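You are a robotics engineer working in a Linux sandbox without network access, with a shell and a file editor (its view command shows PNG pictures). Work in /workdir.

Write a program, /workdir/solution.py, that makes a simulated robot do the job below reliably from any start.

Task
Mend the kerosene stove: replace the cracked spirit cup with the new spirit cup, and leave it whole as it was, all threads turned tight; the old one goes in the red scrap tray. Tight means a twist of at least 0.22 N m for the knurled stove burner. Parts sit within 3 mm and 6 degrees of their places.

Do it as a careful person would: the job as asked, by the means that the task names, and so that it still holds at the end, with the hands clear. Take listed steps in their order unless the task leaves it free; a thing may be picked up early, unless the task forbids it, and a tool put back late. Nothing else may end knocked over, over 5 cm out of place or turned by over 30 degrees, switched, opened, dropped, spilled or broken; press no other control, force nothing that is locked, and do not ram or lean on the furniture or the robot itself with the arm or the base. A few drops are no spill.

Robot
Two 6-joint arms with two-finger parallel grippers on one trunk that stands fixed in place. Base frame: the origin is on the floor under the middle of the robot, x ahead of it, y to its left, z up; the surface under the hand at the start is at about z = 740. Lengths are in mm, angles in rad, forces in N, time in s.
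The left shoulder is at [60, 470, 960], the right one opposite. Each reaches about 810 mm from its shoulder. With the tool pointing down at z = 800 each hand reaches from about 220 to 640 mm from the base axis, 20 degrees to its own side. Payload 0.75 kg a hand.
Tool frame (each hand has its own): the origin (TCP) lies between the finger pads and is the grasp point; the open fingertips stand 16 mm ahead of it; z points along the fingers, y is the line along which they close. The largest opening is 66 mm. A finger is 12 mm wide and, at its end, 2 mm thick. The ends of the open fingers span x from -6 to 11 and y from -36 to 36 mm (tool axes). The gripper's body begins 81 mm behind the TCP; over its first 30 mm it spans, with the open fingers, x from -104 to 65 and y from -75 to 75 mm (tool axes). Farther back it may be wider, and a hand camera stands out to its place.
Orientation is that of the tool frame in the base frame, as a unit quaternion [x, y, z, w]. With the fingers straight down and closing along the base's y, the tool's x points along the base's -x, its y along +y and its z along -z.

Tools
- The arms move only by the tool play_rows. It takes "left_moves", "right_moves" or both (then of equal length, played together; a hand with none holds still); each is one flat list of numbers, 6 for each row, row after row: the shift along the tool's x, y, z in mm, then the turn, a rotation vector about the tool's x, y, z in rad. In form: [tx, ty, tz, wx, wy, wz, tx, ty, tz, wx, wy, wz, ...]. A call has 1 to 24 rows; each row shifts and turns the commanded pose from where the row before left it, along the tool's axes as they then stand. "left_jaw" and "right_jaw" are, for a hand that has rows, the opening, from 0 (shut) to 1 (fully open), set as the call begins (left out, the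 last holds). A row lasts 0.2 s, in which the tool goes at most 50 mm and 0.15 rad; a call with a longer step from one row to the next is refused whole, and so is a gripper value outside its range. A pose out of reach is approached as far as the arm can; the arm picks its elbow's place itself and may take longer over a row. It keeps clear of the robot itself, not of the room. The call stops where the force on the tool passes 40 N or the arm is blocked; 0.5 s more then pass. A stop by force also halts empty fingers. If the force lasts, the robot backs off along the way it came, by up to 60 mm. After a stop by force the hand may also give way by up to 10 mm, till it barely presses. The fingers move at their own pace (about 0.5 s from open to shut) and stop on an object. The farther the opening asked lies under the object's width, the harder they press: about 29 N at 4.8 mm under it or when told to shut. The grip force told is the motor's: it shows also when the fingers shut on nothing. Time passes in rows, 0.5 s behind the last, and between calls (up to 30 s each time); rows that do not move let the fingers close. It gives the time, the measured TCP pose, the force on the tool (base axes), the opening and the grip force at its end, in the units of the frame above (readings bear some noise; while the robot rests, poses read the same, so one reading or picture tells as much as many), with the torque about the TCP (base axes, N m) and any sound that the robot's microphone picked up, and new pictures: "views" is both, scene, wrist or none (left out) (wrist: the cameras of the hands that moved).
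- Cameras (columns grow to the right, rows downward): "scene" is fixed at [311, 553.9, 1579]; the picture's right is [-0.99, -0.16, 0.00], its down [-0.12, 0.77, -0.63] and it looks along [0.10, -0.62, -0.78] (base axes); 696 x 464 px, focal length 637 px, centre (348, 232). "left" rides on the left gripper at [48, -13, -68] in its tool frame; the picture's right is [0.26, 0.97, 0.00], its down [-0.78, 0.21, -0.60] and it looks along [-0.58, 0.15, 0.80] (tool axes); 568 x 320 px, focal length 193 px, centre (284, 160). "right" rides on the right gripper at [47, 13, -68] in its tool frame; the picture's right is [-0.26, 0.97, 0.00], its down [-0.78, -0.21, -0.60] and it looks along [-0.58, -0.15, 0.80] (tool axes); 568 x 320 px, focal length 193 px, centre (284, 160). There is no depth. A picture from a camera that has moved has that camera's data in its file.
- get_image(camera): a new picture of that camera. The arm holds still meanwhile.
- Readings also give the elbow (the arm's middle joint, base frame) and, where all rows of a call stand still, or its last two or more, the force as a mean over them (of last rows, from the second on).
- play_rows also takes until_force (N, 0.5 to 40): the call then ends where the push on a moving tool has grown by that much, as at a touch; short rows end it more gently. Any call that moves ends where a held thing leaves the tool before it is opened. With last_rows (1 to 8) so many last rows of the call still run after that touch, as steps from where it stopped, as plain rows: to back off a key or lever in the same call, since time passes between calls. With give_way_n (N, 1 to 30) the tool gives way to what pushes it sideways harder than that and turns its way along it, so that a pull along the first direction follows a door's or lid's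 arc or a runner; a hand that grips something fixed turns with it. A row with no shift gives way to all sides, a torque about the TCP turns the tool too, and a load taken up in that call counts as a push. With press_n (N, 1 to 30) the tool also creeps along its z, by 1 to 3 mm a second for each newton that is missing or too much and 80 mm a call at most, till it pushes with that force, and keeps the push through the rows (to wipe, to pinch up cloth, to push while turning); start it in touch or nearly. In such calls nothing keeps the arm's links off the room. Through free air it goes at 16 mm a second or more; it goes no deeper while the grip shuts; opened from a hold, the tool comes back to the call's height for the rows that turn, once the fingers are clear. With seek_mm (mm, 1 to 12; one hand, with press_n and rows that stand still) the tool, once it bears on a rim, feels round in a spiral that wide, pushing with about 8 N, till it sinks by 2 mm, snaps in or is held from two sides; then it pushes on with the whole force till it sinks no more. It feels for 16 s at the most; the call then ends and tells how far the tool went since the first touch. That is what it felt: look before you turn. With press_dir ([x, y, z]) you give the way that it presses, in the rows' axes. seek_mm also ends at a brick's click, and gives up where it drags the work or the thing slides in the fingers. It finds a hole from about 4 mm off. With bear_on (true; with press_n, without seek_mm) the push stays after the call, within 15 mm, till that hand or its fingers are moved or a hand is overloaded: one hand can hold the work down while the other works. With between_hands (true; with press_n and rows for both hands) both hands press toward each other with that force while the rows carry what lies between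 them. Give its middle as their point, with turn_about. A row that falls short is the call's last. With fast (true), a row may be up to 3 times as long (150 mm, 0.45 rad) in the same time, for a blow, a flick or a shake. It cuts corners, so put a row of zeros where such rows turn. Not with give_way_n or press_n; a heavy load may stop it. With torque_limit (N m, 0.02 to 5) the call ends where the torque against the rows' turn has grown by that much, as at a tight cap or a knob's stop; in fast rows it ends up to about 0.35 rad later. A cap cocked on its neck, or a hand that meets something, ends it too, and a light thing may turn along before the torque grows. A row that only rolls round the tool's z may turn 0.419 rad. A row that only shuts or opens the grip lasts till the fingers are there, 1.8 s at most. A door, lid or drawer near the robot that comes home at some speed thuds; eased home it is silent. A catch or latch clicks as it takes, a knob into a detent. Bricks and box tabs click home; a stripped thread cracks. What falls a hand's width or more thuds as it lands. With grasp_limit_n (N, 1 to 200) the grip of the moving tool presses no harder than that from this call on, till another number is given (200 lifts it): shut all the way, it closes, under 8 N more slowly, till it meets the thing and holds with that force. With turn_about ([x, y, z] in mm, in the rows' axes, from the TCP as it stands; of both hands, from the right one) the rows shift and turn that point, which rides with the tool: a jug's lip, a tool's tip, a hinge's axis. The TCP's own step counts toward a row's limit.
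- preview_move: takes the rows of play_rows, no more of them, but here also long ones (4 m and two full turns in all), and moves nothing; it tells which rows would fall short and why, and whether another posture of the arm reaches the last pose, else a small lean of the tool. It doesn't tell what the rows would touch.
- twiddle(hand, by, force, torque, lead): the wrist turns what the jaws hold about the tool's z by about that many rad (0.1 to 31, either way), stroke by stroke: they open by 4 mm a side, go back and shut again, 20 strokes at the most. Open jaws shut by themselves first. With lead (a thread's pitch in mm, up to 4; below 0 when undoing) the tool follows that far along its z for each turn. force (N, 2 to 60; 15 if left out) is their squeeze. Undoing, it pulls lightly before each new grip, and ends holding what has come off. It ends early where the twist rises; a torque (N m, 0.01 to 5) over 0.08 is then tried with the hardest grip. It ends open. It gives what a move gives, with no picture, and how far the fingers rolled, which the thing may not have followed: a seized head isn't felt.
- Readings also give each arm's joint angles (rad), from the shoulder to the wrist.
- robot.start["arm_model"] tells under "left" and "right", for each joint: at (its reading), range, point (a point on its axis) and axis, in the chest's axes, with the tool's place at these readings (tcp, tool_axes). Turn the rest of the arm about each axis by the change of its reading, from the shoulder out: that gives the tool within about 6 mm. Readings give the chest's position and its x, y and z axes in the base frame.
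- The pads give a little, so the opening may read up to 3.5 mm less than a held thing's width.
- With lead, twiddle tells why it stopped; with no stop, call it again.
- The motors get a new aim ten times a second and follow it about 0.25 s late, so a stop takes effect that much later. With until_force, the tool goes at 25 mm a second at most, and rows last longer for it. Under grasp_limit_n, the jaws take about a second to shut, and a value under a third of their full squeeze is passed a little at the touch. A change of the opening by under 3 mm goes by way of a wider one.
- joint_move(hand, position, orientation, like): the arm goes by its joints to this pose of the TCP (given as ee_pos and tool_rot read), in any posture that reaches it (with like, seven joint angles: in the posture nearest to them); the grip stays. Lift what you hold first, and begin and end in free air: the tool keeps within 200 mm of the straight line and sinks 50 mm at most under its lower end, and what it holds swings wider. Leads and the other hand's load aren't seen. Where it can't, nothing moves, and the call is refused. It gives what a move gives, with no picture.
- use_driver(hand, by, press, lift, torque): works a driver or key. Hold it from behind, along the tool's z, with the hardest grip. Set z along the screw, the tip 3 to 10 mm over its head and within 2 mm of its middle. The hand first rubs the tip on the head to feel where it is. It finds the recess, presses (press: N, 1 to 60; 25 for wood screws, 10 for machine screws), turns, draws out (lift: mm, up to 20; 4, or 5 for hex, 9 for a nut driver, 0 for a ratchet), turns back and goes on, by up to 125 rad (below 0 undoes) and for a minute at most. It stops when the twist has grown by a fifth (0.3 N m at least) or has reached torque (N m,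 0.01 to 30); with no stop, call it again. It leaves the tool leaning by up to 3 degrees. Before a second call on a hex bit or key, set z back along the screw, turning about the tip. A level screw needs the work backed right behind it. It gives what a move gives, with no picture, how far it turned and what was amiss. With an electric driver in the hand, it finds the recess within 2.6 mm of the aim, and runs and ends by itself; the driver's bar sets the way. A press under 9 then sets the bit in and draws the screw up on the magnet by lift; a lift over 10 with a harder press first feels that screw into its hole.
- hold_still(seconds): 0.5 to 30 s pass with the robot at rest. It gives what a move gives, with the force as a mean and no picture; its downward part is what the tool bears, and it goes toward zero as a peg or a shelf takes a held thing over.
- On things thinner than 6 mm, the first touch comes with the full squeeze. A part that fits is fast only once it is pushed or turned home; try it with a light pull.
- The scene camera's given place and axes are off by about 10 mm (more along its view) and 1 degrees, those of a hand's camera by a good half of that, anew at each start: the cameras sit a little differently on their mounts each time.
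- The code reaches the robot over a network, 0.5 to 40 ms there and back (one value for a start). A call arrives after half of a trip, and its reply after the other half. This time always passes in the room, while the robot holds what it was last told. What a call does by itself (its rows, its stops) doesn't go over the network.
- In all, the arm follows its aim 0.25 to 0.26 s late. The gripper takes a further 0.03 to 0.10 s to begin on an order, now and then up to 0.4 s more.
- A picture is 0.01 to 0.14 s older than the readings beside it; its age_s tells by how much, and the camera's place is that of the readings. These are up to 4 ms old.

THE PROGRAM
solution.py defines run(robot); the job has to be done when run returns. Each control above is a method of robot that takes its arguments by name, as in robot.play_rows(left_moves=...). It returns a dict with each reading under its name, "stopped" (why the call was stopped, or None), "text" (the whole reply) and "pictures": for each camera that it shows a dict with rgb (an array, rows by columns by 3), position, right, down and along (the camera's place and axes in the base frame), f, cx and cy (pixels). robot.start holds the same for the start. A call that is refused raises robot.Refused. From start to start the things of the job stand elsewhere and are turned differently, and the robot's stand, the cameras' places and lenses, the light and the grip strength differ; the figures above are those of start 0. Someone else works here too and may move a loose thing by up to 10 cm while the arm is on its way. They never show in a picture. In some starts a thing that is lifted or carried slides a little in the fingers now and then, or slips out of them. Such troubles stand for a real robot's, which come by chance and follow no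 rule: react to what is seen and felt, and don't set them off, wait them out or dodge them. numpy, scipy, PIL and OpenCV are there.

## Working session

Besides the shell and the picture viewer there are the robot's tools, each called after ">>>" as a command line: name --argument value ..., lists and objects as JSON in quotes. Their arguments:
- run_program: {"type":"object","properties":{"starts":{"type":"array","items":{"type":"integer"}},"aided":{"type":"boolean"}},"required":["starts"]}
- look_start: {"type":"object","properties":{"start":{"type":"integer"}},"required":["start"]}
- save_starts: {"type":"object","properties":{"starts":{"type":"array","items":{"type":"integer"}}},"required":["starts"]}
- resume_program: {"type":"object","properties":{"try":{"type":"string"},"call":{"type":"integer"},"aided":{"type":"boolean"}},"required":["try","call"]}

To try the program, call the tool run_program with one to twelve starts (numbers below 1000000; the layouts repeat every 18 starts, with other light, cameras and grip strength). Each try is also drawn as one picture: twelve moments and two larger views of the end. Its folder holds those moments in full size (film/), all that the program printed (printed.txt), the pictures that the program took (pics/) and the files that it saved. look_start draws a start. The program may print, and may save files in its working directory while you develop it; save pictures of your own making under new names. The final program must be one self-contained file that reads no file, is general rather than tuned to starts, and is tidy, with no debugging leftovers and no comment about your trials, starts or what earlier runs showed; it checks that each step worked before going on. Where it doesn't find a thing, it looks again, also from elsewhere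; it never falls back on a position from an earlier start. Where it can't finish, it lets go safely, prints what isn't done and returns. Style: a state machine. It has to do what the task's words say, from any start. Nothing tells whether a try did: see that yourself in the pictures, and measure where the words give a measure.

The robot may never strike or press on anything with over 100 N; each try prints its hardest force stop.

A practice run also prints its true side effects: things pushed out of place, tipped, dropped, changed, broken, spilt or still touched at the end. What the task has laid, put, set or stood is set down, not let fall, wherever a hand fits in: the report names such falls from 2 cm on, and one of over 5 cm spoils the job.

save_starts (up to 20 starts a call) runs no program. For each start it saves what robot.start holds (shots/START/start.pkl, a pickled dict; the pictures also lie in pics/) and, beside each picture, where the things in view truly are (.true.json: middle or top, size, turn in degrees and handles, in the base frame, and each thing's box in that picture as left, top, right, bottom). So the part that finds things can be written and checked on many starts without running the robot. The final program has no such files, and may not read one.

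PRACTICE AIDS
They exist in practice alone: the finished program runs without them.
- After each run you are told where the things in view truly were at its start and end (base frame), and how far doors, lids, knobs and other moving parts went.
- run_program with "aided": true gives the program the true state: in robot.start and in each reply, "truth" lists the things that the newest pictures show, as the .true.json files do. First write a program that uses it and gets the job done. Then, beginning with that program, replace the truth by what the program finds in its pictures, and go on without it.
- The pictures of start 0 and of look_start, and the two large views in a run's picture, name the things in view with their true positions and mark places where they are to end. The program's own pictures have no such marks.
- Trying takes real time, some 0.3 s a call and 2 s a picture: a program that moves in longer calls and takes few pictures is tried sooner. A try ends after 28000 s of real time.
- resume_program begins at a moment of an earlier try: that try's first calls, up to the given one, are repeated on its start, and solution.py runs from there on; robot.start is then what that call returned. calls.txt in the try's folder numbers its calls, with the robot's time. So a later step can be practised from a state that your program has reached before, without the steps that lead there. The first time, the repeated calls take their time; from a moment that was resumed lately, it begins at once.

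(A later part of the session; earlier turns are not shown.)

```bash
cd /workdir && cat src/e_survey.py src/f_bench.py
```

```text
# ---------------------------------------------------------------- survey

GRATE_SEAT = 158.2
READING_SPREAD = np.r_[[0.3] * 3, [0.08 * DEG] * 3]


class Survey:
    """One Gaussian estimate of both arms' errors and of where board, stove and grate stand, fed by pictures."""

    SLOTS = {"left": slice(0, 17), "right": slice(17, 34), "board": slice(34, 37), "stove": slice(37, 40),
             "grate": slice(40, 43)}
    SHAPES = {"board": BOARD, "stove": TANK, "grate": GRATE}

    def __init__(self):
        self.values = np.zeros(43)
        self.covariance = np.diag(np.r_[ERROR_SPREAD, ERROR_SPREAD, [300, 300, 1] * 3] ** 2)

    def errors(self, side):
        return self.values[self.SLOTS[side]]

    def place(self, name, values=None):
        x, y, yaw = (self.values if values is None else values)[self.SLOTS[name]]
        return level(x, y, BOARD_Z + GRATE_SEAT * (name == "grate"), yaw)

    def set_place(self, name, frame):
        self.values[self.SLOTS[name]] = *frame[:2, 3], yaw_of(frame)

    def doubt_stove(self, distance, angle):
        slot = self.SLOTS["stove"]
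        self.covariance[slot, slot] += np.diag([distance, distance, angle]) ** 2

    def anchor_board(self):
        """From now on all places count from the board, so that later pictures leave them as they are."""
        slot = self.SLOTS["board"]
        self.covariance -= 0.9999 * self.covariance[:, slot] @ np.linalg.solve(self.covariance[slot, slot], self.covariance[slot])

    def _fit(self, picture, scene, guess, reaches, screens=()):
        information = np.diag(np.r_[np.zeros(43), READING_SPREAD ** -2])
        information[:43, :43] = np.linalg.inv(self.covariance)
        values, information, counts = picture.fit(scene, np.r_[guess, np.zeros(6)], np.r_[self.values, np.zeros(6)],
                                                  information, reaches, screens)
        return values, np.linalg.inv(information)[:43, :43], counts

    def camera(self, arm, values):
        errors = values[self.SLOTS[arm.side]]
        return nudged(arm.true_pose(arm.angles, errors) @ arm.mount(errors), np.r_[values[43:], np.zeros(6)][:6])

    def sight(self, arm, picture, names, guess=None, reaches=(4, 3, 2, 2), screens=(), shapes=SHAPES):
        """Fits the named things in the picture without taking the result over."""
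        def scene(values):
            view = inverse(self.camera(arm, values))
            return [(shapes[name], view @ self.place(name, values)) for name in names]

        return self._fit(picture, scene, self.values if guess is None else guess, reaches, screens)

    def learn(self, arm, picture, names, **options):
        """Fits the named things and takes the result over if enough of their edges are found."""
        values, covariance, counts = self.sight(arm, picture, names, **options)
        good = counts[0, 0] >= 25 and np.all(counts[:, 0] >= 0.5 * counts[:, 1] - 4)
        if good:
            self.values[:], self.covariance = values[:43], covariance
            picture.camera = self.camera(arm, values)
        return good

    def learn_mount(self, arm, picture):
        """Finds the camera's place on the hand from the outline of the fingers."""
        fingers, slot = finger_shape(arm.width), self.SLOTS[arm.side]
        picture.camera = arm.mount()
        _, frame = picture.search(fingers, [np.eye(4)], lattice(span(18, 1.5), span(14, 1), span(18, 1.5)), 3, DARK, least=1)
        _, frame = picture.search(fingers, [frame], lattice(span(3, 0.5), span(2, 0.5), span(3, 0.5)), 1, DARK, least=1)
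        guess = self.values.copy()
        guess[slot][MOUNT][:3] -= frame[:3, 3]
        values, covariance, counts = self._fit(picture, lambda v: [(fingers, inverse(arm.mount(v[slot])))], guess, (4, 3, 2, 2))
        good = counts[0, 0] > 0.65 * max(counts[0, 1], 60)
        if good:
            self.values[:], self.covariance = values[:43], covariance
        arm.blank_fingers(picture)
        picture.camera = arm.tool @ arm.mount()
        return good

    def guess_for(self, arm, camera):
        """The estimate, with the wrist's zeros and the arm's shift changed so that the camera has that pose."""
        guess = self.values.copy()
        errors = guess[self.SLOTS[arm.side]]
        for _ in range(3):
            errors[3:6] += np.linalg.solve(arm.forward(arm.angles)[1][3:, 3:], gap(camera, self.camera(arm, guess))[3:])
            errors[SHIFT] += gap(camera, self.camera(arm, guess))[:3]
        return guess

    @staticmethod
    def spot_ring(picture):
        """The rough place of the grate's dark ring, or None."""
        tiles = [level(x, y, BOARD_Z + GRATE_SEAT) for x in range(220, 700, 90) for y in range(-400, 700, 90)]
        score, frame = picture.search(RING, tiles, lattice(span(45, 3), span(45, 3), span(10, 10)), 1.5, DARK, least=0.75)
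        return frame if score > 0.25 else None

    def register(self, arm, picture, ring):
        """From a close view, finds grate, stove and board one after the other, and the hand's true pose with them."""
        _, ring = picture.search(RING, [ring], lattice(span(48, 2), span(48, 2), span(20, 4)), 2, DARK)
        for name in self.SHAPES:
            self.set_place(name, ring)
        guess = self.guess_for(arm, raised(picture.camera, BOARD_Z + GRATE_SEAT - ring[2, 3]))

        def refine(names, **options):
            guess[:] = self.sight(arm, picture, names, guess, **options)[0][:43]
            picture.camera = self.camera(arm, guess)

        def find(name, yaws, shifts, blur, tint=None, screens=(), near="grate"):
            frames = [at_height(self.place(near, guess), self.place(name)[2, 3]) @ level(0, 0, 0, yaw) for yaw in yaws]
            self.set_place(name, picture.search(self.SHAPES[name], frames, shifts, blur, tint, screens=screens, least=0.35)[1])
            guess[self.SLOTS[name]] = self.values[self.SLOTS[name]]

        refine(["grate"], reaches=(5, 4, 3, 3), shapes={"grate": RING})
        find("grate", span(30, 1) * DEG, lattice(span(1, 1), span(1, 1)), 1)
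        refine(["grate"])
        find("board", span(90, 3) * DEG, lattice(span(100, 8), span(320, 8)), 4, WOOD)
        find("board", span(3, 0.5) * DEG, lattice(span(12, 2), span(12, 2)), 2, WOOD, near="board")
        refine(["grate", "board"], reaches=(12, 8, 6, 4, 3, 2))
        grate = [(GRATE, self.place("grate", guess))]
        find("stove", span(60, 0.5) * DEG, lattice(span(3, 1), span(3, 1)), 1, screens=grate)
        return self.learn(arm, picture, ["grate", "stove", "board"], guess=guess, reaches=(3, 3, 2, 2))

    def enrol(self, arm, picture, screens):
        """Finds the errors of the second arm from a picture of the board and stove, whose places are known."""
        board, frames = self.place("board"), []
        for zeros in lattice(*[span(8, 2) * DEG] * 3):
            errors = arm.errors.copy()
            errors[3:6] = zeros
            frames.append(picture.camera @ inverse(arm.true_pose(arm.angles, errors) @ arm.mount()) @ board)
        _, frame = picture.search(BOARD, frames, lattice(*[span(10, 10)] * 3), 4, WOOD, least=0.35)
        guess = self.guess_for(arm, board @ inverse(frame) @ picture.camera)
        guess = self.sight(arm, picture, ["board"], guess, (12, 8, 6, 4, 3))[0][:43]
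        picture.camera = self.camera(arm, guess)
        return self.learn(arm, picture, ["board", "stove"], guess=guess, reaches=(6, 4, 3, 2, 2), screens=screens)

    def follow_stove(self, arm, picture, riders, screens, wide=False):
        """Finds the stove anew near its last place; riders are (shape, height) of the parts on it."""
        last = frame = self.place("stove")
        for distance, angle, step in [(120, 60, 4)] * wide + [(12, 60, 2), (2, 2, 0.5)]:
            frames = [frame @ level(0, 0, 0, yaw) for yaw in span(angle, step) * DEG]
            _, frame = picture.search(TANK, frames, lattice(*[span(distance, step)] * 2), max(step, 1), screens=screens)
        jump, guess, covariance = gap(frame, last), self.values.copy(), self.covariance.copy()
        guess[self.SLOTS["stove"]] = *frame[:2, 3], wrapped(yaw_of(frame), 120 * DEG)
        self.doubt_stove(0.2 + size(jump[:2]), 0.004 + abs(jump[5]))
        screens = [*screens, *((shape, raised(frame, height)) for shape, height in riders)]
        if self.learn(arm, picture, ["stove", "board"], guess=guess, screens=screens):
            return True
        self.covariance = covariance
        return False


# ---------------------------------------------------------------- the bench

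WORK_YAW = -30 * DEG
TRAY_FLOOR = 4.0
TILTS = (0, -6, 6, -12, 12, -20, 20, -28, 28)


class Thing:
    """Something loose: how it looks, and where it was seen last."""

    def __init__(self, name, shape, paint, symmetry=0):
        self.name, self.shape, self.paint = name, shape, paint
        self.yaws = span(symmetry / 2, 5) * DEG
        self.radius, self.height = np.linalg.norm(shape.points[:, :2], axis=1).max(), shape.points[:, 2].max()
        self.cloud = shape.points[::3]
        self.frame = None


class Part(Thing):
    """A part of the stove.

    seat: height of its underside over the board when fitted; entry, clear: how far above that its close fit begins
    and it comes free; tips: where on its height the fingertips go; across, opening: the jaws' width on it and round
    it; spot: where on the board it is put aside; pad: where on the fingers' breadth its axis goes.
    """

    def __init__(self, name, shape, paint, seat, entry, clear, tips, across, opening, spot, pad=3.0, symmetry=0):
        super().__init__(name, shape, paint, symmetry)
        self.seat, self.entry, self.clear, self.tips = seat, entry, clear, tips
        self.across, self.opening, self.spot, self.pad = across, opening, spot, pad
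        self.seated = True

    def grip(self, yaw=WORK_YAW, tilt=0.0):
        """The tool's pose in the part's frame."""
        return pointing_down(0, 0, self.tips + 5, yaw) @ pose(axes=turn((0, tilt, 0))) @ pose((-self.pad, 0, -11))


class Bench:
    """What stands where, and where a hand has room."""

    def __init__(self):
        self.survey = Survey()
        cup = dict(seat=84, entry=17.8, clear=18, tips=3, across=49, opening=57, spot=(-110, 0))
        self.old_cup, self.new_cup = Part("cracked cup", CUP, GREEN, **cup), Part("new cup", CUP, BRASS, **cup)
        upper = [Part("burner", BURNER, BRASS, seat=86, entry=15.8, clear=16, tips=20, across=37, opening=47,
                      spot=(-90, 135), pad=0),
                 Part("wind collar", COLLAR, STEEL, seat=119.2, entry=6.6, clear=14, tips=9.5, across=56.5,
                      opening=FULLY_OPEN, spot=(-110, 300)),
                 Part("inner cap", INNER_CAP, COPPER, seat=125.9, entry=7.3, clear=8, tips=8, across=22, opening=33,
                      spot=(-15, 165)),
                 Part("outer cap", OUTER_CAP, STEEL, seat=121.2, entry=4.6, clear=27, tips=18, across=34.7, opening=44,
                      spot=(55, 165)),
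                 Part("grate", GRATE, BLACK, seat=GRATE_SEAT, entry=10.3, clear=11, tips=8.5, across=32, opening=48,
                      spot=(30, 300), symmetry=60)]
        self.burner, self.grate = upper[0], upper[-1]
        self.stack, self.mended = [self.old_cup, *upper], [self.new_cup, *upper]
        self.tray = Thing("scrap tray", TRAY, RED, symmetry=180)
        self.things = [self.tray, self.old_cup, *self.mended]
        self.lifted = None
        self.thread = "tight"

    @property
    def stove(self):
        return self.survey.place("stove")

    @property
    def board(self):
        return self.survey.place("board")

    def seat(self, part):
        return raised(self.stove, part.seat)

    def placed(self, but=None):
        """Shapes and poses of the things that stand somewhere known."""
        return [(thing.shape, level(*self.seat(thing)[:3, 3], yaw_of(thing.frame)) if thing in self.stack else thing.frame)
                for thing in self.things if thing not in (but, self.lifted) and thing.frame is not None]

    def obstacles(self, but=None):
        return np.vstack([carry(self.stove, STOVE_CLOUD), carry(self.board, BOARD_PEG),
                          *(carry(frame, shape.points[::3]) for shape, frame in self.placed(but))])

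    def room(self, arm, tool):
        return clearance(tool, hand_boxes(arm.side, FULLY_OPEN), self.obstacles())

    def misfit(self, part):
        """How far the part was seen off its seat: sideways and upward in mm, and its lean in degrees."""
        offset = inverse(self.seat(part)) @ part.frame
        return np.array([size(offset[:2, 3]), offset[2, 3], lean_of(offset) / DEG])

    def in_tray(self, thing):
        if thing.frame is None or self.tray.frame is None or thing in self.stack:
            return False
        middle = carry(inverse(self.tray.frame) @ thing.frame, UP * thing.height / 2)
        return bool(np.all(np.abs(middle) < (45, 35, 26)))

    def standing(self, thing):
        """The thing's pose, set upright on the board or the tray's floor."""
        floor = BOARD_Z + TRAY_FLOOR * (thing is not self.tray and self.in_tray(thing))
        return level(*thing.frame[:2, 3], floor, yaw_of(thing.frame))

    def best_pose(self, arm, part, choices, opening):
        """Of (cost, tool pose) pairs, the cheapest pose that is within reach and leaves the hand room, or None."""
        leaflet = carry(self.board, lattice([BOARD_HALF[0] + 55], span(380, 20), [30, 90, 150, 210]))
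        obstacles, boxes = np.vstack([self.obstacles(part), leaflet]), hand_boxes(arm.side, opening)
        corners = np.array([corner for box in boxes[-2:] for corner in itertools.product(*box.T)])
        least, best = np.inf, None
        for cost, tool in sorted(choices, key=lambda choice: choice[0]):
            if cost >= least:
                break
            if arm.slack(tool) > 4:
                room = min(clearance(tool, boxes, obstacles), carry(tool, corners)[:, 2].min() - BOARD_Z + 8)
                cost += 3 * max(22 - room, 0)
                if room > 7 and cost < least and arm.reaches(tool):
                    least, best = cost, tool
        return best

    def grasp_pose(self, arm, part, frame, tilts=TILTS):
        """How to grasp the part where it stands, or None."""
        yaws = span(180, 60 if part is self.grate else 10)
        choices = [(abs(yaw) / 3 + 8 * abs(tilt), frame @ part.grip(WORK_YAW + yaw * DEG, tilt * DEG))
                   for yaw in yaws for tilt in tilts]
        return self.best_pose(arm, part, choices, part.opening + 4)

    def release_pose(self, arm, part, held, place, tilts=(0,)):
        """How to set the held part down at that place, or None."""
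        upright = level(0, 0, 0, -yaw_of(inverse(held))) @ inverse(held)
        ahead = WORK_YAW if arm.side == "left" else -WORK_YAW
        choices = [(abs(yaw) / 6 + 4 * abs(tilt), level(*place, ahead + yaw * DEG)
                    @ pose(UP * part.radius * np.sin(abs(tilt) * DEG), turn((0, tilt * DEG, 0))) @ upright)
                   for yaw in span(180, 15) for tilt in tilts]
        return self.best_pose(arm, part, choices, part.opening)

    def free_spot(self, arm, part, held, taker):
        """A bare place on the board where the arm can set the part down and the taker can pick it up, or None."""
        spots = carry(self.board, lattice(*(np.arange(-half, half, 12) for half in BOARD_HALF - part.radius - 10)))
        obstacles = self.obstacles(part)
        room = np.linalg.norm(spots[:, None, :2] - obstacles[:, :2], axis=2).min(1) - part.radius
        wished = carry(self.board, (*part.spot, 0))
        costs = np.linalg.norm(spots - wished, axis=1) + 6 * np.maximum(40 - room, 0)
        for spot in spots[room > 18][np.argsort(costs[room > 18])]:
            if all(hand.slack(level(*spot) @ part.grip()) > 12 for hand in (arm, taker)) \
                    and self.release_pose(arm, part, held, spot) is not None \
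                    and self.grasp_pose(taker, part, level(*spot), tilts=[0]) is not None:
                return spot
        raise Trouble(f"there is no room for the {part.name}")

    def tray_pose(self, arm, held, tilts=TILTS):
        """How to set the cracked cup down in the tray, or None."""
        toward = np.sign(carry(inverse(self.tray.frame), arm.shoulder)) * [16, 8, 0]
        for shift, allowed in ((0 * toward, [0]), (toward, tilts)):
            tool = self.release_pose(arm, self.old_cup, held, carry(self.tray.frame, shift + UP * TRAY_FLOOR), allowed)
            if tool is not None:
                return tool
        return None

    def fitting_pose(self, part, held):
        """The tool's pose at which the held part sits on its seat."""
        yaw = WORK_YAW - yaw_of(inverse(held))
        if part is self.grate:
            yaw -= wrapped(yaw, 60 * DEG)
        return self.seat(part) @ level(0, 0, 0, yaw) @ inverse(held)

    def can_fit(self, arm, part, held):
        """Whether the part is held so that camera and gripper body stay clear of the stove's legs."""
        tool = self.fitting_pose(part, held)
        room = clearance(tool, hand_boxes(arm.side, part.opening)[-2:], carry(self.stove, STOVE_CLOUD))
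        return arm.side == "left" and room > 2 and lean_of(tool) > 170 * DEG and arm.slack(tool) > 4

    def scrapper(self, left, right):
        """The arm that reaches the tray with the least tilt."""
        held = inverse(self.old_cup.grip())
        for count, arm in itertools.product((3, 5, 9), (left, right)):
            if self.tray_pose(arm, held, TILTS[:count]) is not None:
                return arm
        raise Trouble("the tray is out of reach")

    def taker(self, part, left, right):
        """The arm that is to pick the part up, and how."""
        arms = (right, left) if part is self.old_cup and self.scrapper(left, right) is right else (left, right)
        for count, arm in itertools.product((3, 5, 9), arms):
            tool = self.grasp_pose(arm, part, level(*part.frame[:3, 3], yaw_of(part.frame)), TILTS[:count])
            if tool is not None:
                return arm, tool
        raise Trouble(f"no hand gets at the {part.name}")

    def crossing(self, arm, goal, load):
        """The ends of the lowest level way on which the hand and its load clear everything, up to over the goal."""
        boxes = hand_boxes(arm.side, arm.width if len(load) else FULLY_OPEN)
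        if len(load):
            boxes = np.vstack([boxes, [[load.min(0), load.max(0)]]])
        start, change, obstacles = arm.tool, arm.solve(arm.drawn_in(goal)) - arm.angles, self.obstacles()
        shares = np.linspace(0, 1, 2 + int(size(gap(goal, start)[:2]) / 15 + abs(change[5]) / 0.15))
        attitudes = [arm.true_pose(arm.angles + t * change, arm.errors)[:3, :3] for t in shares]
        for z in max(start[2, 3], goal[2, 3]) + np.arange(0, 260, 6):
            ends = [arm.drawn_in(at_height(frame, z)) for frame in (start, goal)]
            if all(clearance(pose((1 - t) * ends[0][:3, 3] + t * ends[1][:3, 3], axes), boxes, obstacles) > 16
                   for t, axes in zip(shares, attitudes)):
                break
        return ends


def clearance(tool, boxes, obstacles):
    points = carry(inverse(tool), obstacles)[:, None]
    return np.linalg.norm(np.maximum(np.maximum(boxes[:, 0] - points, points - boxes[:, 1]), 0), axis=2).min()
```

```bash
cd /workdir && cat src/g_job.py
```

```text
# ---------------------------------------------------------------- skills

SURE, LIKELY = 0.55, 0.38
STROKE = 336 * DEG
PRESS = 15.0
TWIST_AIM, TWIST_TIGHT = 0.36, 0.28


class Worker:
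    """The arms' skills. One arm works at a time; held is the pose of its part in the tool frame, or None."""

    def __init__(self, robot):
        self.robot, self.bench = robot, Bench()
        self.survey = self.bench.survey
        self.left, self.right = (Arm(robot, side, self.survey.errors(side)) for side in ("left", "right"))
        self.arm, self.part, self.held = self.left, None, None
        self.right_enrolled, self.idle_twists = False, []

    def travel(self, goal, stay_up=False):
        """Goes up, across and down to the pose; an empty hand opens once it is up."""
        load = [] if self.held is None else carry(self.held, self.part.cloud)
        up, over = self.bench.crossing(self.arm, goal, load)
        if up[2, 3] > self.arm.tool[2, 3] + 3:
            self.arm.move(up, step=20, rest=0)
        while stay_up and self.bench.room(self.arm, self.arm.drawn_in(goal)) < 20:
            goal = raised(goal, 10)
        jaw = FULLY_OPEN if self.held is None else None
        if over[2, 3] > goal[2, 3] + 3:
            self.arm.move(over, rest=0, jaw=jaw)
        self.arm.move(goal, step=22, jaw=jaw)

    def use(self, arm):
        """Sends the other arm home; the right arm finds its bearings when it is first needed."""
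        if arm is not self.arm:
            self.travel(self.arm.home)
            self.arm = arm
        x, y = self.bench.stove[:2, 3]
        for back, aside, yaw in [(40, 190, 30), (80, 230, -15), (0, 150, 0), (60, 260, 50)]:
            if arm is self.left or self.right_enrolled:
                return
            self.travel(pointing_down(x - back, y - aside, 1020, yaw * DEG))
            picture = arm.snapshot()
            self.right_enrolled = self.survey.learn_mount(arm, picture) and self.survey.enrol(arm, picture, self.bench.placed())
        if not self.right_enrolled:
            raise Trouble("the right hand's camera doesn't find the board")

    def carried(self):
        return [] if self.held is None else [(self.part.shape, self.arm.tool @ self.held)]

    def screens(self, thing):
        return [(TANK, self.bench.stove), *self.bench.placed(but=thing), *self.carried()]

    def see_stove(self, picture):
        """Brings the stove's place up to date, from higher up if it is not where it was; tells how far it has moved."""
        before, riders = self.bench.stove, [(part.shape, part.seat) for part in self.bench.stack]
        seen = self.survey.follow_stove(self.arm, picture, riders, self.carried())
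        for back, yaw in () if seen else ((0, -30), (60, 30), (-30, -100)):
            self.travel(pointing_down(before[0, 3] - back, before[1, 3], 1020, yaw * DEG))
            seen = self.survey.follow_stove(self.arm, self.arm.look(), riders, self.carried(), wide=True)
            if seen:
                return np.inf
        if not seen:
            raise Trouble("the stove is not to be seen")
        return size(gap(self.bench.stove, before)[:2])

    def see_held(self, picture):
        """Measures how the part sits in the fingers."""
        part, camera, picture.camera = self.part, picture.camera, self.arm.mount()
        grips = [inverse(part.grip(yaw_of(inverse(self.held)), tilt)) for tilt in span(56, 4) * DEG]
        quality, held = picture.find(part, grips, lattice(span(10, 1), [0], span(12, 1)), (2, 0.4, 2, 0.6, 2.5, 1),
                                     expected=self.held, tries=12)
        picture.camera = camera
        if quality < SURE - 0.1:
            raise Trouble(f"the {part.name} is not to be seen in the hand")
        self.held = held

    def see_on_stove(self, picture, part):
        """Looks for the part at and round its seat, also askew; tells whether it is there."""
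        seat = self.bench.seat(part) @ level(0, 0, 0, yaw_of(part.frame) - yaw_of(self.bench.stove))
        screens = self.bench.placed(but=part)
        quality, frame = picture.find(part, [seat @ level(0, 0, 0, yaw) for yaw in part.yaws],
                                      lattice(span(3, 1), span(3, 1), np.arange(0, part.entry + 2, 2)),
                                      (0.7, 0.7, 2, 1.5, 1.5, 3), screens, expected=seat)
        if quality >= SURE:
            part.frame = frame
            part.seated = bool(np.all(self.bench.misfit(part) < (2.6, 9 if part is self.bench.burner else 2.6, 3.5)))
        return quality >= SURE

    def spot(self, picture, thing, least=SURE):
        """Looks for a loose thing, first where it was and then all over the board; tells whether it is seen."""
        spread, screens, quality = (3, 3, 1.5, 1, 1, 4), self.screens(thing), 0
        if thing.frame is not None:
            last = self.bench.standing(thing)
            quality, frame = picture.find(thing, [last], lattice(span(12, 1), span(12, 1)), spread, screens, last)
        if quality < 0.8:
            elsewhere = picture.scan(thing, self.bench.board, spread, screens)
            if elsewhere[0] > quality + 0.05:
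                quality, frame = elsewhere
        if quality >= least:
            thing.frame = frame
        return quality >= least

    def look_at(self, point, height, yaw):
        self.travel(pointing_down(*point[:2], BOARD_Z + height, yaw * DEG) @ pose((0.3 * height - 28, 0, 0)), stay_up=True)
        return self.arm.look()

    def search(self, thing):
        """Looks for a loose thing from one viewpoint after another, and from close by at whatever resembles it."""
        near = (self.bench.board @ pose((-60, -150, 0)) if thing.frame is None else thing.frame)[:3, 3]
        points = carry(self.bench.board, lattice([-80, 70], [-270, -110, 110, 270]))
        for number, point in enumerate([near, *sorted(points, key=lambda point: size(point - near))]):
            yaw = (0, -60, 60)[number % 3]
            if self.spot(self.look_at(point, 250, yaw), thing, LIKELY):
                picture = self.look_at(thing.frame[:3, 3], 120, yaw)
                if self.spot(picture, thing):
                    return picture
        raise Trouble(f"the {thing.name} is not to be seen")

    def reach_round(self, tool):
        """Brings the open fingers round the part."""
        above = tool @ pose((0, 0, self.part.tips - self.part.height - 5))
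        self.arm.settle(above, tolerance=1.3, height_tolerance=3, step=12, jaw=self.part.opening)
        self.arm.settle(tool, step=5)

    def close(self):
        self.arm.jaws(0)
        if abs(self.arm.width - self.part.across) > 4.5:
            raise Trouble(f"the fingers have missed the {self.part.name}")

    def lift(self, height):
        """Takes the gripped part straight up."""
        self.held = inverse(self.arm.tool) @ self.part.frame
        self.bench.lifted = self.part
        self.arm.move(raised(self.arm.tool, height), step=4)
        if self.arm.width < self.part.across - 8:
            raise Trouble(f"the {self.part.name} has slipped")

    def let_go(self):
        """Opens the fingers without a push on them and draws them back till the part is in view."""
        if self.held is not None:
            self.part.frame, self.held, self.bench.lifted = self.arm.tool @ self.held, None, None
        self.arm.relax()
        self.arm.jaws(self.part.opening)
        self.arm.move(self.arm.tool @ pose((0, 0, self.part.tips - self.part.height - 25)), step=8)

    def stroke(self, angle, **options):
        """Takes a new grip on the burner and turns it anticlockwise, bearing down so that the tank stays put."""
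        arm, seat = self.arm, self.bench.seat(self.part)
        arm.relax()
        arm.jaws(self.part.opening)
        arm.roll(-np.sign(angle) * STROKE / 2 - arm.angles[5])
        self.idle_twists.append(abs(arm.twist))
        arm.settle(raised(seat, 3) @ self.part.grip(yaw_of(inverse(seat) @ arm.tool)), 1.1, 2.5, step=8)
        self.close()
        arm.bear_down(PRESS)
        return arm.roll(angle, rate=abs(angle) / 21.5, **options)

    def tighten(self):
        """Turns the gripped burner on in small steps; gives the twist, less the wrist's friction, that it bore twice."""
        twists = [0.0, 0.0]
        for step in range(13):
            self.arm.bear_down(PRESS + 3)
            self.arm.roll(-1.3 * DEG)
            twists = sorted([*twists, self.arm.twist - np.mean(self.idle_twists)])
            if twists[-2] >= TWIST_AIM or (step > 3 and twists[-1] < 0.1):
                break
        return twists[-2]

    def over_stove(self):
        """Takes the empty hand over the part's seat and gives a picture from there."""
        for _ in range(3):
            self.travel(raised(self.bench.seat(self.part) @ self.part.grip(), self.part.height - self.part.tips + 30))
            picture = self.arm.look()
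            if self.see_stove(picture) < 12:
                return picture
        raise Trouble("the stove doesn't stay in place")


# ---------------------------------------------------------------- states

class Job(Worker):
    """The state machine. Each method is a state and returns the next one."""

    def survey_bench(self):
        self.right.move(self.right.home)
        picture = Picture(self.robot.start["pictures"]["left"])
        for x, y, yaw in ((330, 150, 0), (400, 50, 30), (400, 280, -30), (300, 0, 0)):
            self.survey.learn_mount(self.left, picture)
            ring = self.survey.spot_ring(picture)
            if ring is not None:
                self.left.move(pointing_down(ring[0, 3] - 20, ring[1, 3], 1010, yaw * DEG))
                if self.survey.register(self.left, self.left.look(), ring):
                    return self.look_round
            self.left.move(pointing_down(x, y, 1100, yaw * DEG))
            picture = self.left.snapshot()
        self.reason = "the stove was not found"
        return self.report

    def look_round(self):
        bench, views = self.bench, 0
        for x, y, z, yaw in ((-60, 170, 990, -70), (-30, 0, 990, 60), (-40, -60, 990, -10), (0, 0, 980, -90)):
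            self.left.move(bench.stove @ pointing_down(x, y, z - BOARD_Z, yaw * DEG))
            picture = self.left.snapshot()
            self.survey.learn_mount(self.left, picture)
            views += self.survey.learn(self.left, picture, ["grate", "stove", "board"], reaches=(8, 6, 4, 3, 2, 2))
            if views == 3:
                break
        self.survey.anchor_board()
        for part in bench.stack:
            part.frame = bench.seat(part)
        bench.grate.frame = self.survey.place("grate")
        for thing in (bench.tray, bench.new_cup):
            self.spot(picture, thing, LIKELY)
        return self.choose

    def choose(self):
        bench = self.bench
        for thing in (bench.tray, bench.new_cup):
            if thing.frame is None:
                self.search(thing)
        if bench.stack:
            self.part = bench.stack[-1]
            if bench.stack != bench.mended[:len(bench.stack)] or not self.part.seated:
                return self.unscrew if self.part is bench.burner and bench.thread != "free" else self.take_off
            if self.part is bench.burner and bench.thread != "tight":
                return self.screw_in
        if not bench.in_tray(bench.old_cup):
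            self.part = bench.old_cup
        elif len(bench.stack) < len(bench.mended):
            self.part = bench.mended[len(bench.stack)]
        else:
            return self.inspect
        return self.pick_up

    def unscrew(self):
        self.use(self.left)
        self.over_stove()
        self.reach_round(raised(self.bench.seat(self.part), 3) @ self.part.grip())
        self.bench.thread = "loose"
        for _ in range(4):
            self.stroke(STROKE)
        self.let_go()
        self.bench.thread = "free"
        return self.take_off

    def take_off(self):
        part, bench = self.part, self.bench
        self.use(self.left)
        if not self.see_on_stove(self.over_stove(), part):
            raise Trouble(f"the {part.name} is not to be seen on the stove")
        yaw = yaw_of(bench.stove) + wrapped(yaw_of(part.frame) - yaw_of(bench.stove), 60 * DEG) * (part is bench.grate)
        tool = level(*part.frame[:3, 3], yaw) @ part.grip()
        self.reach_round(tool)
        self.close()
        bench.stack.remove(part)
        self.lift(part.clear + 8)
        return self.deliver

    def pick_up(self):
        part, bench = self.part, self.bench
        arm, tool = self.bench.taker(part, self.left, self.right)
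        self.use(arm)
        self.travel(raised(tool, part.height - part.tips + 35))
        before = part.frame
        if not self.spot(arm.look(), part):
            self.search(part)
            return self.pick_up
        if size(gap(part.frame, before) * [1, 1, 1, 50, 50, 50]) > 10:
            return self.pick_up
        self.reach_round(nudged(tool, gap(part.frame, before) * [1, 1, 1, 0, 0, 1]))
        self.close()
        self.lift(12)
        return self.deliver

    def deliver(self):
        bench = self.bench
        if self.part is bench.old_cup:
            return self.scrap
        due = bench.stack + [self.part] == bench.mended[:len(bench.stack) + 1]
        return self.fit if due and bench.can_fit(self.arm, self.part, self.held) else self.put_aside

    def put_aside(self):
        part, bench, arm = self.part, self.bench, self.arm
        taker = bench.scrapper(self.left, self.right) if part is bench.old_cup else self.left
        place = bench.free_spot(arm, part, self.held, taker)
        target = bench.release_pose(arm, part, self.held, place) @ self.held
        self.travel(raised(target @ inverse(self.held), 22))
        self.see_held(arm.look())
        tool = target @ inverse(self.held)
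        if arm.touch_down(tool) > 7:
            raise Trouble(f"something lies under the {part.name}")
        self.let_go()
        if not self.spot(arm.look(), part):
            self.search(part)
        return self.choose

    def scrap(self):
        bench, arm = self.bench, self.arm
        tool = bench.tray_pose(arm, self.held) if arm is bench.scrapper(self.left, self.right) else None
        if tool is None:
            return self.put_aside
        self.travel(raised(tool, 70))
        before, picture = bench.tray.frame, arm.look()
        self.see_held(picture)
        if not self.spot(picture, bench.tray):
            self.search(bench.tray)
            return self.scrap
        tool = bench.tray_pose(arm, self.held)
        if tool is None or size(gap(bench.tray.frame, before)[:2]) > 12:
            return self.scrap
        self.travel(raised(tool, 8))
        if arm.touch_down(tool) > 10:
            raise Trouble("the cracked cup doesn't get down into the tray")
        self.let_go()
        if not self.spot(arm.look(), self.part):
            self.search(self.part)
        return self.choose

    def fit(self):
        part, bench, arm = self.part, self.bench, self.arm
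        self.travel(raised(bench.fitting_pose(part, self.held), part.clear + 16))
        picture = arm.look()
        self.see_held(picture)
        if self.see_stove(picture) > 12 or not bench.can_fit(arm, part, self.held):
            return self.deliver
        tool = bench.fitting_pose(part, self.held)
        arm.settle(raised(tool, part.entry + 3), tolerance=0.55, step=5)
        arm.sink(tool[2, 3] + part.entry - 4.5)
        caught = arm.tool[2, 3] > tool[2, 3] + part.entry - 3
        if caught or arm.touch_down(tool) > (8 if part is bench.burner else 2.5):
            raise Trouble(f"the {part.name} doesn't go down on its seat")
        self.let_go()
        return self.locate

    def screw_in(self):
        part, bench = self.part, self.bench
        self.reach_round(raised(bench.seat(part), 3) @ part.grip())
        bench.thread = "loose"
        for strokes, angle in enumerate([STROKE] * 3 + [STROKE / 3] * 7):
            if self.stroke(-angle, torque_limit=0.12) and self.tighten() >= TWIST_TIGHT:
                break
        else:
            raise Trouble("the burner is not tight yet")
        self.let_go()
        if not self.see_on_stove(self.over_stove(), part):
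            raise Trouble("the burner is not to be seen on the stove")
        if strokes < 2 and bench.misfit(part)[1] > 2.5:
            print("The burner has caught before the end of its thread.")
            return self.unscrew
        bench.thread = "tight"
        return self.choose

    def recover(self):
        """After trouble: a part that is still held is drawn back, else the hand is freed."""
        arm, part = self.arm, self.part
        if self.held is not None and arm.width > part.across - 8:
            arm.move(raised(arm.tool, part.clear + 10), step=5)
            return self.deliver
        self.let_go()
        return self.locate

    def locate(self):
        """Finds out where the part that the hand has left has come to rest."""
        part, bench = self.part, self.bench
        if part in bench.stack:
            bench.stack.remove(part)
        if size(gap(bench.stove, part.frame)[:2]) < 75 and self.see_on_stove(self.over_stove(), part):
            bench.stack.append(part)
        else:
            part.frame = level(*part.frame[:2, 3], BOARD_Z, yaw_of(part.frame))
            self.search(part)
        return self.choose

    def inspect(self):
        """A last look into the tray."""
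        self.part = self.bench.old_cup
        self.spot(self.search(self.part), self.bench.tray)
        return self.report if self.bench.in_tray(self.part) else self.choose

    def report(self):
        self.travel(self.arm.home)
        return None
```

```bash
cd /workdir && cat src/z_dev.py go.py mk.py ed.py brief.py t13.py t14.py lib.py; ls runs | tail -30; df -h /workdir
```

```text
# ---- dev hooks
import pickle, time, os, traceback
np.set_printoptions(precision=2,suppress=True,linewidth=200)
class Tap:
    def __init__(s,robot): s._r=robot; s.start=robot.start; s.Refused=robot.Refused; s.log=[dict(robot.start,call='start')]; s.n=0
    def __getattr__(s,k):
        f=getattr(s._r,k)
        def g(**a):
            d=f(**a); s.n+=1; e=dict(d,call=k,args=a,n=s.n); s.log.append(e)
            if d.get('stopped'): print('   STOP',s.n,d['stopped'])
            x={k:v for k,v in d.items() if k not in s.start and 'mean force' not in k and 'allow a turn' not in k and k!='taken' and 'stop' not in k}
            if x: print('   EXTRA',s.n,x)
            return d
        return g
def truth(d): return {x['name']:x for x in d.get('truth') or []}
FITS=[]
_fit=Picture.fit
def fit(self,scene,start,mean,information,reaches,screens=()):
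    r=_fit(self,scene,start,mean,information,reaches,screens)
    if not hasattr(self,'marks'): self.marks=[]
    self.marks.append(self.outline(scene(r[0]),self.viewed(screens))[2]); self.counts=r[2]
    return r
Picture.fit=fit
def show(P,name,last=1,box=None,k=2):
    im=cv2.resize(np.clip(255*(P.rgb/255).clip(0)**.75,0,255).astype(np.uint8),None,fx=k,fy=k,interpolation=cv2.INTER_CUBIC)
    for m,c in zip(getattr(P,'marks',[])[::-1][:last],[(0,255,0),(0,255,255),(255,0,255)]*5):
        for p in m: cv2.circle(im,(int((p[0]+.5)*k),int((p[1]+.5)*k)),1,c,-1)
    if box: im=im[box[1]*k:box[3]*k,box[0]*k:box[2]*k]
    if name: cv2.imwrite(name,im[...,::-1])
    return im
import builtins
def print(*a):
    if os.path.exists('.link'):
        with open('dbg.txt','a') as f: builtins.print(*a,file=f)
    else: builtins.print(*a)
def tr(robot,*keys):
    for d in robot.log[::-1]:
        if d.get('pictures'):
            for n,t in truth(d).items():
                if any(k in n for k in keys): print('      T',n,t['centre'],t['size'],'yaw',t.get('yaw'),'tilt',t.get('tilt'))
            return

K=np.array([1,1,1,57.3,57.3,57.3]); CAMS={}; STATES={}
def snap(J,state):
    simple={k:v for k,v in J.__dict__.items() if k not in('robot','bench','survey','left','right','arm','part') and not callable(v)}
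    return pickle.loads(pickle.dumps(dict(v=J.survey.values,c=J.survey.covariance,arms=[(a.command,a.droop) for a in (J.left,J.right)],simple=simple,arm=J.arm.side,part=J.part and J.part.name,
        frames={t.name:t.frame for t in J.bench.things},stack=[p.name for p in J.bench.stack],state=state,thread=J.bench.thread,seated={t.name:getattr(t,'seated',1) for t in J.bench.things})))
def unsnap(J,s):
    J.survey.values[:]=s['v']; J.survey.covariance=s['c']; n={t.name:t for t in J.bench.things}
    for a,(c,d) in zip((J.left,J.right),s['arms']): a.command,a.droop=c,d
    J.__dict__.update(s['simple']); J.arm=getattr(J,s['arm']); J.part=n.get(s['part']); J.bench.stack=[n[k] for k in s['stack']]
    for k,f in s['frames'].items(): n[k].frame=f
    J.bench.thread=s.get('thread','tight')
    for k,f in s.get('seated',{}).items(): n[k].seated=f
    J.bench.lifted=None if J.held is None else J.part
    return s['state'] and getattr(J,s['state'])
def wrap(cls,name,after):
    f=getattr(cls,name)
    def g(s,*a,**k):
        r=f(s,*a,**k); after(s,r,*a,**k); return r
    setattr(cls,name,g)
JOB=[]
def _pic(s,P):
    if JOB: CAMS[s.robot.n]=dict(cam=s.tool@s.mount(),tool=s.tool,w=s.width,snap=snap(JOB[0],None))
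    P.n=s.robot.n
def nn(P): return getattr(P,'n',0)
def fr(f): return '-' if f is None else '%s lean %.1f yaw %.1f'%(f[:3,3].round(1),min(lean_of(f),np.pi-lean_of(f))/DEG,yaw_of(f)/DEG)
wrap(Arm,'snapshot',_pic)
wrap(Picture,'find',lambda P,r,t,fs,*a,**k:print('    find',nn(P),t.name,len(fs),'q %.2f'%r[0],fr(r[1])))
wrap(Survey,'learn',lambda S,r,arm,P,names,**k:print('    learn',nn(P),arm.side,r,getattr(P,'counts',np.zeros(1)).ravel(),S.values[37:40]*[1,1,57.3],'cam',(gap(P.camera,arm.tool@arm.mount())*K).round(1)))
wrap(Arm,'touch_down',lambda A,r,g,*a,**k:print('    touch',A.robot.n,'%.1f'%r,(gap(g,A.tool)*K).round(1),A.force.round(1)))
wrap(Arm,'settle',lambda A,r,g,*a,**k:print('    settle',A.robot.n,(gap(g,A.tool)*K).round(1)))
wrap(Worker,'close',lambda W,r,*a:print('    close',W.robot.n,W.arm.width,W.arm.reply[W.arm.side+'_finger_force']))
wrap(Worker,'lift',lambda W,r,*a:print('    lift',W.robot.n,W.arm.width,W.arm.force))
wrap(Worker,'tighten',lambda W,r,*a:print('    tighten',W.robot.n,r,W.arm.force,np.array(W.idle_twists)))
DRIVES=[]
_drive=Arm.drive
def drive(s,command,step,rest=1,free=True,**k):
    import sys
    a,c,d=s.angles.copy(),s.command.copy(),s.droop.copy(); _drive(s,command,step,rest,free,**k)
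    DRIVES.append(dict(n=s.robot.n,side=s.side,by=sys._getframe(1).f_code.co_name,a0=a,c0=c,d0=d,a1=s.angles.copy(),c1=s.command.copy(),free=free,rest=rest,step=step,F=s.force,T=s.reply[s.side+'_torque']))
Arm.drive=drive
wrap(Arm,'sink',lambda A,r,z:print('    sink',A.robot.n,'%.1f'%(A.tool[2,3]-z),A.force.round(1)))
def dump(robot):
    pickle.dump(DRIVES,open('drives.pkl','wb'))
    pickle.dump(robot.log,open('log.pkl','wb')); pickle.dump(CAMS,open('cams.pkl','wb')); pickle.dump(STATES,open('states.pkl','wb'))
def boot(robot):
    robot=Tap(robot); J=Job(robot); JOB.append(J); state=J.survey_bench
    if 'STATE' in globals(): state=unsnap(J,STATE); robot.n=CALL; robot.log=[robot.log[0]]*(CALL+1)
    return robot,J,state
def enter(J,state):
    STATES[J.robot.n]=snap(J,state.__name__); print(J.robot.n,'%.0fs'%J.arm.reply['time_s'],state.__name__,J.part and J.part.name)
def run(robot):
    robot,J,state=boot(robot); troubles=0
    try:
        while state and robot.n<900:
            enter(J,state)
            try: state=state()
            except Trouble as e:
                print('  TROUBLE',e); tr(robot,J.part.name.split()[-1]); troubles+=1; state=J.recover
                if troubles>5: break
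    except Exception: print(traceback.format_exc())
    finally: dump(robot)
import sys,glob,base64,pickle
s=''.join(open(f).read() for f in sorted(glob.glob('src/*.py')))
for f in sys.argv[1:]:
    if ':' in f:
        r,n=f.split(':'); st=pickle.load(open(f'runs/{r}/states.pkl','rb'))[int(n)]
        s+="CALL=%s\nSTATE=pickle.loads(__import__('base64').b64decode(%r))\n"%(n,base64.b64encode(pickle.dumps(st)))
    else: s+=open(f).read()
open('solution.py','w').write(s)
def sub(f,a,b):
    f='/workdir/src/'+f; s=open(f).read(); assert s.count(a)==1,(f,a,s.count(a)); open(f,'w').write(s.replace(a,b))
def between(f,a,b,new):
    f='/workdir/src/'+f; s=open(f).read(); assert s.count(a)==1,(f,a,s.count(a)); i=s.index(a); j=s.index(b,i+1) if b else len(s); open(f,'w').write(s[:i]+new+s[j:])
import sys,glob,re
for d in [d for r in sys.argv[1:] for d in sorted(glob.glob(f"/workdir/runs/{r}"))]:
    print('==',d); L=open(d+'/dbg.txt').read().splitlines(); out=[]
    for l in L:
        w=l.split()
        if not w: continue
        if w[0].isdigit() and len(w)>2 and w[1].endswith('s'):
            if w[2] not in('choose','deliver'): out.append('\n'+' '.join(w[:4])+':')
        elif w[0]=='find':
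            q=float(re.search(r'q (\S+)',l)[1]); out.append('q%.2f'%q if q>.7 else '['+' '.join(w[1:])+']')
        elif w[0]=='learn':
            c=[float(x) for x in re.search(r'\[(.*?)\]',l)[1].split()]
            if w[3]!='True' or c[0]<.62*c[1] or w[2]=='right': out.append('['+' '.join(l.split('cam')[0].split())+']')
        elif w[0]=='touch': out.append('touch '+w[2])
        elif w[0]=='close': out.append('w'+w[2])
        elif w[0] in('settle','lift','sink'): pass
        else: out.append('\n'+l[:230]+'\n')
    print(' '.join(out).replace('\n \n','\n'))
from lib import *
import sys
log,_=load(sys.argv[1]); s=sys.argv[4] if len(sys.argv)>4 else 'left'
for n in range(int(sys.argv[2]),int(sys.argv[3])):
    d=log[n]
    if d['call']=='get_image': print(n,'pic',[(k.split()[-1],v['centre'],v['yaw'],v.get('tilt')) for k,v in truth(d).items() if any(q in k for q in (sys.argv[5:] or ['tank','burner']))]); continue
    m=np.array(d['args'][s+'_moves']).reshape(-1,6)
    print(n,d['time_s'],len(m),m.sum(0).round(2),d[s+'_ee_pos'],d.get(s+'_mean force',d[s+'_ft_force']),d[s+'_torque'][2],d[s+'_joint angles'][6],d[s+'_gripper_width'])
from lib import *
class R: pass
r=R(); r.start=load(19)[0][0]; J=Job(r); unsnap(J,pickle.load(open('runs/019_start1/states.pkl','rb'))[19]); B=J.bench
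import sys
spots=eval(sys.argv[1])
for sx,sy in [(404,30),(404,130),(404,230),(454,80),(454,230)]:
    J.survey.set_place('stove',level(sx,sy,749)); J.survey.set_place('board',level(sx-25,sy,749)); B.stack=[B.old_cup]+B.mended[1:]
    B.new_cup.frame=level(sx-120,sy-20,749); B.tray.frame=level(sx,sy-190,749)
    for p in B.stack: p.frame=B.seat(p)
    out=[]
    for p,s in zip(B.stack[:0:-1],spots):
        p.spot=s; B.stack.pop(); h=inverse(p.grip()); pl=B.free_spot(J.left,p,h,J.left); t=B.release_pose(J.left,p,h,pl); p.frame=t@h
        g=B.grasp_pose(J.left,p,p.frame)
        out.append((p.name[:5],carry(inverse(B.board),pl)[:2].round().tolist(),round(yaw_of(p.frame)/DEG),round(yaw_of(inverse(p.frame)@g)/DEG+30)))
    print(sx,sy,*out)
for p in B.mended: print(p.name,[(t,round(clearance(B.fitting_pose(p,inverse(p.grip(tilt=t*DEG))), hand_boxes('left', p.opening)[-2:], carry(B.stove, STOVE_CLOUD)))) for t in (-8,-6,-3,0,3,6,8)])
import glob,pickle
exec(''.join(open(f).read() for f in sorted(glob.glob('/workdir/src/*.py'))))
from mont import mont
_L={}
def load(run):
    if run not in _L:
        d=glob.glob(f'/workdir/runs/{run:03d}*')[0] if isinstance(run,int) else '/workdir/runs/'+run
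        _L[run]=pickle.load(open(d+'/log.pkl','rb')),pickle.load(open(d+'/cams.pkl','rb'))
    return _L[run]
def getpic(run,n):
    log,cams=load(run); c=cams[n]; P=Picture(list(log[n]['pictures'].values())[0]); P.camera=c['cam']; P.c=c; P.truth=truth(log[n]); P.name=f'{run}/{n}'
    for h in finger_hulls(c['w']): P.blank(carry(inverse(c['cam'])@c['tool'],h),3)
    return P
def draw(P,bodies,k=3,half=None,screens=()):
    px=P.outline(bodies,screens)[2]; P.marks=[px]
    if half is None: return show(P,None,k=k)
    c=(px.min(0)+px.max(0))/2 if len(px) else np.array([284,160]); x=int(np.clip(c[0]-half,0,568-2*half)); y=int(np.clip(c[1]-half,0,320-2*half))
    return show(P,None,box=(x,y,x+2*half,y+2*half),k=k)
def bundle(views,x0,sig,reaches=(6,5,4,3,3,2,2,1.5,1.5)):
    """views: list of (P, fn(x)->bodies in camera frame, indices of x that matter)"""
    x=x0.copy()
    for reach in reaches:
        H=np.diag(sig**-2.); b=H@(x0-x); stats=[]
        for P,fn,idx in views:
            B=fn(x); owner,own,px,nr=P.outline(B); eyes=[inverse(f)[:3,3] for s,f in B]
            al=lambda B:np.vstack([P.project(carry(f,s.edges(e)[0])) for (s,f),e in zip(B,eyes)])
            A=al(B); sel=np.linalg.norm(A[None]-px[:,None],axis=2).argmin(1)
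            o,fd=P.match(px,nr,reach); J=np.zeros((len(px),len(x)))
            for i in idx:
                y=x.copy(); y[i]+=1e-5; A2=al(fn(y))
                if len(A2)==len(A): J[:,i]=((A2-A)[sel]*nr).sum(1)/1e-5
            w=fd*solitude(px,nr)/(1+(3*o/reach)**2)/.49
            H+=J.T@(J*w[:,None]); b+=J.T@(w*o); m=fd&(abs(o)<1); stats.append(f'{P.name}:{m.sum()}/{len(m)}:{o[m].std():.2f}')
        x+=np.linalg.solve(H,b)
    print(*stats); return x,np.sqrt(np.diag(np.linalg.inv(H)))
005_start0
005_start2
006_start0
007_start0
008_start0
009_start0
010_start0
011_start0
012_start0
013_start0
014_start0
015_start0
016_start0
017_start0
018_start0
019_start1
020_start12
020_start2
021_start0
021_start11
021_start12
021_start14
021_start15
021_start17
021_start3
021_start4
021_start5
021_start6
021_start7
021_start9
Filesystem      Size  Used Avail Use% Mounted on
/dev/vda        252G  2.7G   79G   4% /
```

```bash
cd /workdir && grep -n "" runs/021_start11/dbg.txt | sed -n '/ 4[0-9][0-9] /,$p' | head -150 | cut -c1-200; ls runs/021_start11 runs/021_start11/film
```

```text
209:    settle 400 [-0.4  0.9 -1.5 -0.1  0.2 -0.2]
210:    sink 402 -3.5 [-0.7  1.7  1.9]
211:    sink 405 7.1 [-0.9  1.6 10. ]
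212:    touch 405 -0.9 [ 0.3 -0.4  0.9  0.4  0.2  0.2] [-0.9  1.6 10. ]
213:408 628s locate inner cap
214:    learn 411 left True [161 193  38  39] [400.02 124.61  -0.84] cam [-0.  -0.1 -0.2 -0.   0.  -0. ]
215:    find 411 inner cap 1 q 0.97 [399.8 124.9 874.7] lean 0.7 yaw -11.1
216:411 630s choose inner cap
217:411 630s pick_up outer cap
218:    find 414 outer cap 1 q 0.95 [442.  280.7 748.4] lean 0.7 yaw 15.1
219:    settle 416 [ 0.2 -0.6  2.1 -0.1 -0.1  0.2]
220:    settle 421 [ 0.6 -0.   0.2  0.1 -0.2 -0.1]
221:    close 422 34.5 33.2
222:    lift 423 34.5 [-0.3  1.1 -4.6]
223:423 645s deliver outer cap
224:423 645s fit outer cap
225:    find 427 outer cap 29 q 0.82 [ 2.5  0.2 33.8] lean 0.3 yaw -29.9
226:    learn 427 left True [138 171  31  31] [399.92 124.6   -0.88] cam [ 0.1 -0.1  0.1 -0.  -0.   0. ]
227:  TROUBLE something keeps the left hand from its place
228:      T copper inner cap [398.0, 136.0, 886.0] [23.0, 23.0, 22.0] yaw -103.0 tilt 0
229:      T perforated outer cap [402.0, 136.0, 932.0] [36.0, 36.0, 32.0] yaw -87.0 tilt 1
230:435 660s recover outer cap
231:436 662s deliver outer cap
232:436 662s fit outer cap
233:    find 439 outer cap 29 q 0.83 [ 2.5  0.3 33.8] lean 0.4 yaw -29.9
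234:    learn 439 left True [149 185  29  30] [399.89 124.6   -0.85] cam [ 0.1 -0.  -0.1 -0.  -0.  -0. ]
235:    settle 447 [ 0.2 -0.6  2.2 -0.1 -0.3 -0.1]
236:    sink 449 0.6 [ 1.5 -1.5  2. ]
237:    sink 452 7.9 [-3.3  3.9  8.8]
238:    touch 452 -0.1 [-1.  -0.2  0.1 -0.1  0.1  0. ] [-3.3  3.9  8.8]
239:455 686s locate outer cap
240:    learn 457 left True [155 189  38  39] [400.01 124.66  -0.86] cam [-0. -0.  0. -0.  0.  0.]
241:    find 457 outer cap 1 q 0.86 [400.8 124.4 870.4] lean 0.5 yaw -1.0
242:457 687s choose outer cap
243:457 687s pick_up grate
244:    find 460 grate 1 q 0.84 [413.3 416.1 749.6] lean 0.2 yaw -0.7
245:    settle 463 [ 0.6  0.2  0.9 -0.2 -0.5 -0.1]
246:    settle 467 [ 0.4 -0.6  1.7 -0.4 -0.2  0.1]
247:    close 468 34.9 32.8
248:    lift 469 34.9 [-0.3  0.8 -6.3]
249:469 707s deliver grate
250:469 707s fit grate
251:    find 472 grate 29 q 0.75 [ 3.  -0.2 24.3] lean 0.6 yaw -29.8
252:    learn 472 left True [68 91 21 21] [400.04 124.66  -0.82] cam [ 0. -0. -0.  0. -0. -0.]
253:    settle 475 [ 0.2  0.  -0.4 -0.1  0.1  0.2]
254:    sink 478 -3.6 [-0.3 -0.2 -0.2]
255:    sink 482 8.6 [-6.3  5.3  7. ]
256:    touch 482 0.6 [ 0.3  0.4 -0.6  0.1  0.1 -0.1] [-6.3  5.3  7. ]
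257:485 731s locate grate
258:    learn 487 left False [ 44 123  34  44] [400.04 124.66  -0.82] cam [0. 0. 0. 0. 0. 0.]
259:    learn 490 left False [ 32 133  42  46] [400.04 124.66  -0.82] cam [0. 0. 0. 0. 0. 0.]
260:    learn 493 left False [ 48 142  76  76] [400.04 124.66  -0.82] cam [ 0.  0.  0.  0. -0. -0.]
261:    learn 495 left True [ 90 117  65  65] [398.66 123.34  -0.17] cam [ 0.  0.  0.  0.  0. -0.]
262:    learn 498 left True [154 199  44  45] [398.64 123.09   0.03] cam [ 0. -0. -0. -0.  0. -0.]
263:    find 498 grate 13 q 0.16 [395.2 124.4 906.6] lean 2.1 yaw 30.0
264:    find 501 grate 1 q 0.18 [400.6 134.2 748.8] lean 0.4 yaw 0.1
265:    find 501 grate 147 q 0.79 [448.1  -9.6 748.3] lean 0.2 yaw -12.9
266:    find 504 grate 1 q 0.88 [447.5  -9.5 748.7] lean 0.2 yaw -13.1
267:504 767s choose grate
268:504 767s pick_up grate
269:    find 509 grate 1 q 0.91 [446.9  -9.2 749.1] lean 0.2 yaw -12.8
270:    settle 514 [ 0.7  0.5  1.9  0.2 -0.3  0.1]
271:    settle 522 [ 1.3  1.   1.4  0.1 -0.5 -0. ]
272:    close 523 34.2 32.8
273:    lift 524 31.4 [ 6.2  7.5 -5.6]
274:524 803s deliver grate
275:524 803s put_aside grate
276:  TROUBLE there is no room for the grate
277:      T black pan grate [449.0, 3.0, 757.0] [137.0, 137.0, 17.0] yaw -42.0 tilt 0
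278:524 803s recover grate
279:525 805s deliver grate
280:525 805s put_aside grate
281:  TROUBLE there is no room for the grate
282:      T black pan grate [449.0, 3.0, 757.0] [137.0, 137.0, 17.0] yaw -42.0 tilt 0
283:525 805s recover grate
284:526 806s deliver grate
285:526 806s put_aside grate
286:  TROUBLE there is no room for the grate
287:      T black pan grate [449.0, 3.0, 757.0] [137.0, 137.0, 17.0] yaw -42.0 tilt 0
288:526 806s recover grate
289:527 808s deliver grate
290:527 808s put_aside grate
291:  TROUBLE there is no room for the grate
292:      T black pan grate [449.0, 3.0, 757.0] [137.0, 137.0, 17.0] yaw -42.0 tilt 0
293:527 808s recover grate
294:528 810s deliver grate
295:528 810s put_aside grate
296:  TROUBLE there is no room for the grate
297:      T black pan grate [449.0, 3.0, 757.0] [137.0, 137.0, 17.0] yaw -42.0 tilt 0
runs/021_start11:
calls.txt
cams.pkl
dbg.txt
drives.pkl
film
film.png
log.pkl
pics
printed.txt
solution.py
states.pkl

runs/021_start11/film:
00_0s.png
01_42s.png
02_64s.png
03_102s.png
04_144s.png
05_198s.png
06_251s.png
07_348s.png
08_481s.png
09_630s.png
10_700s.png
11_810s.png
```

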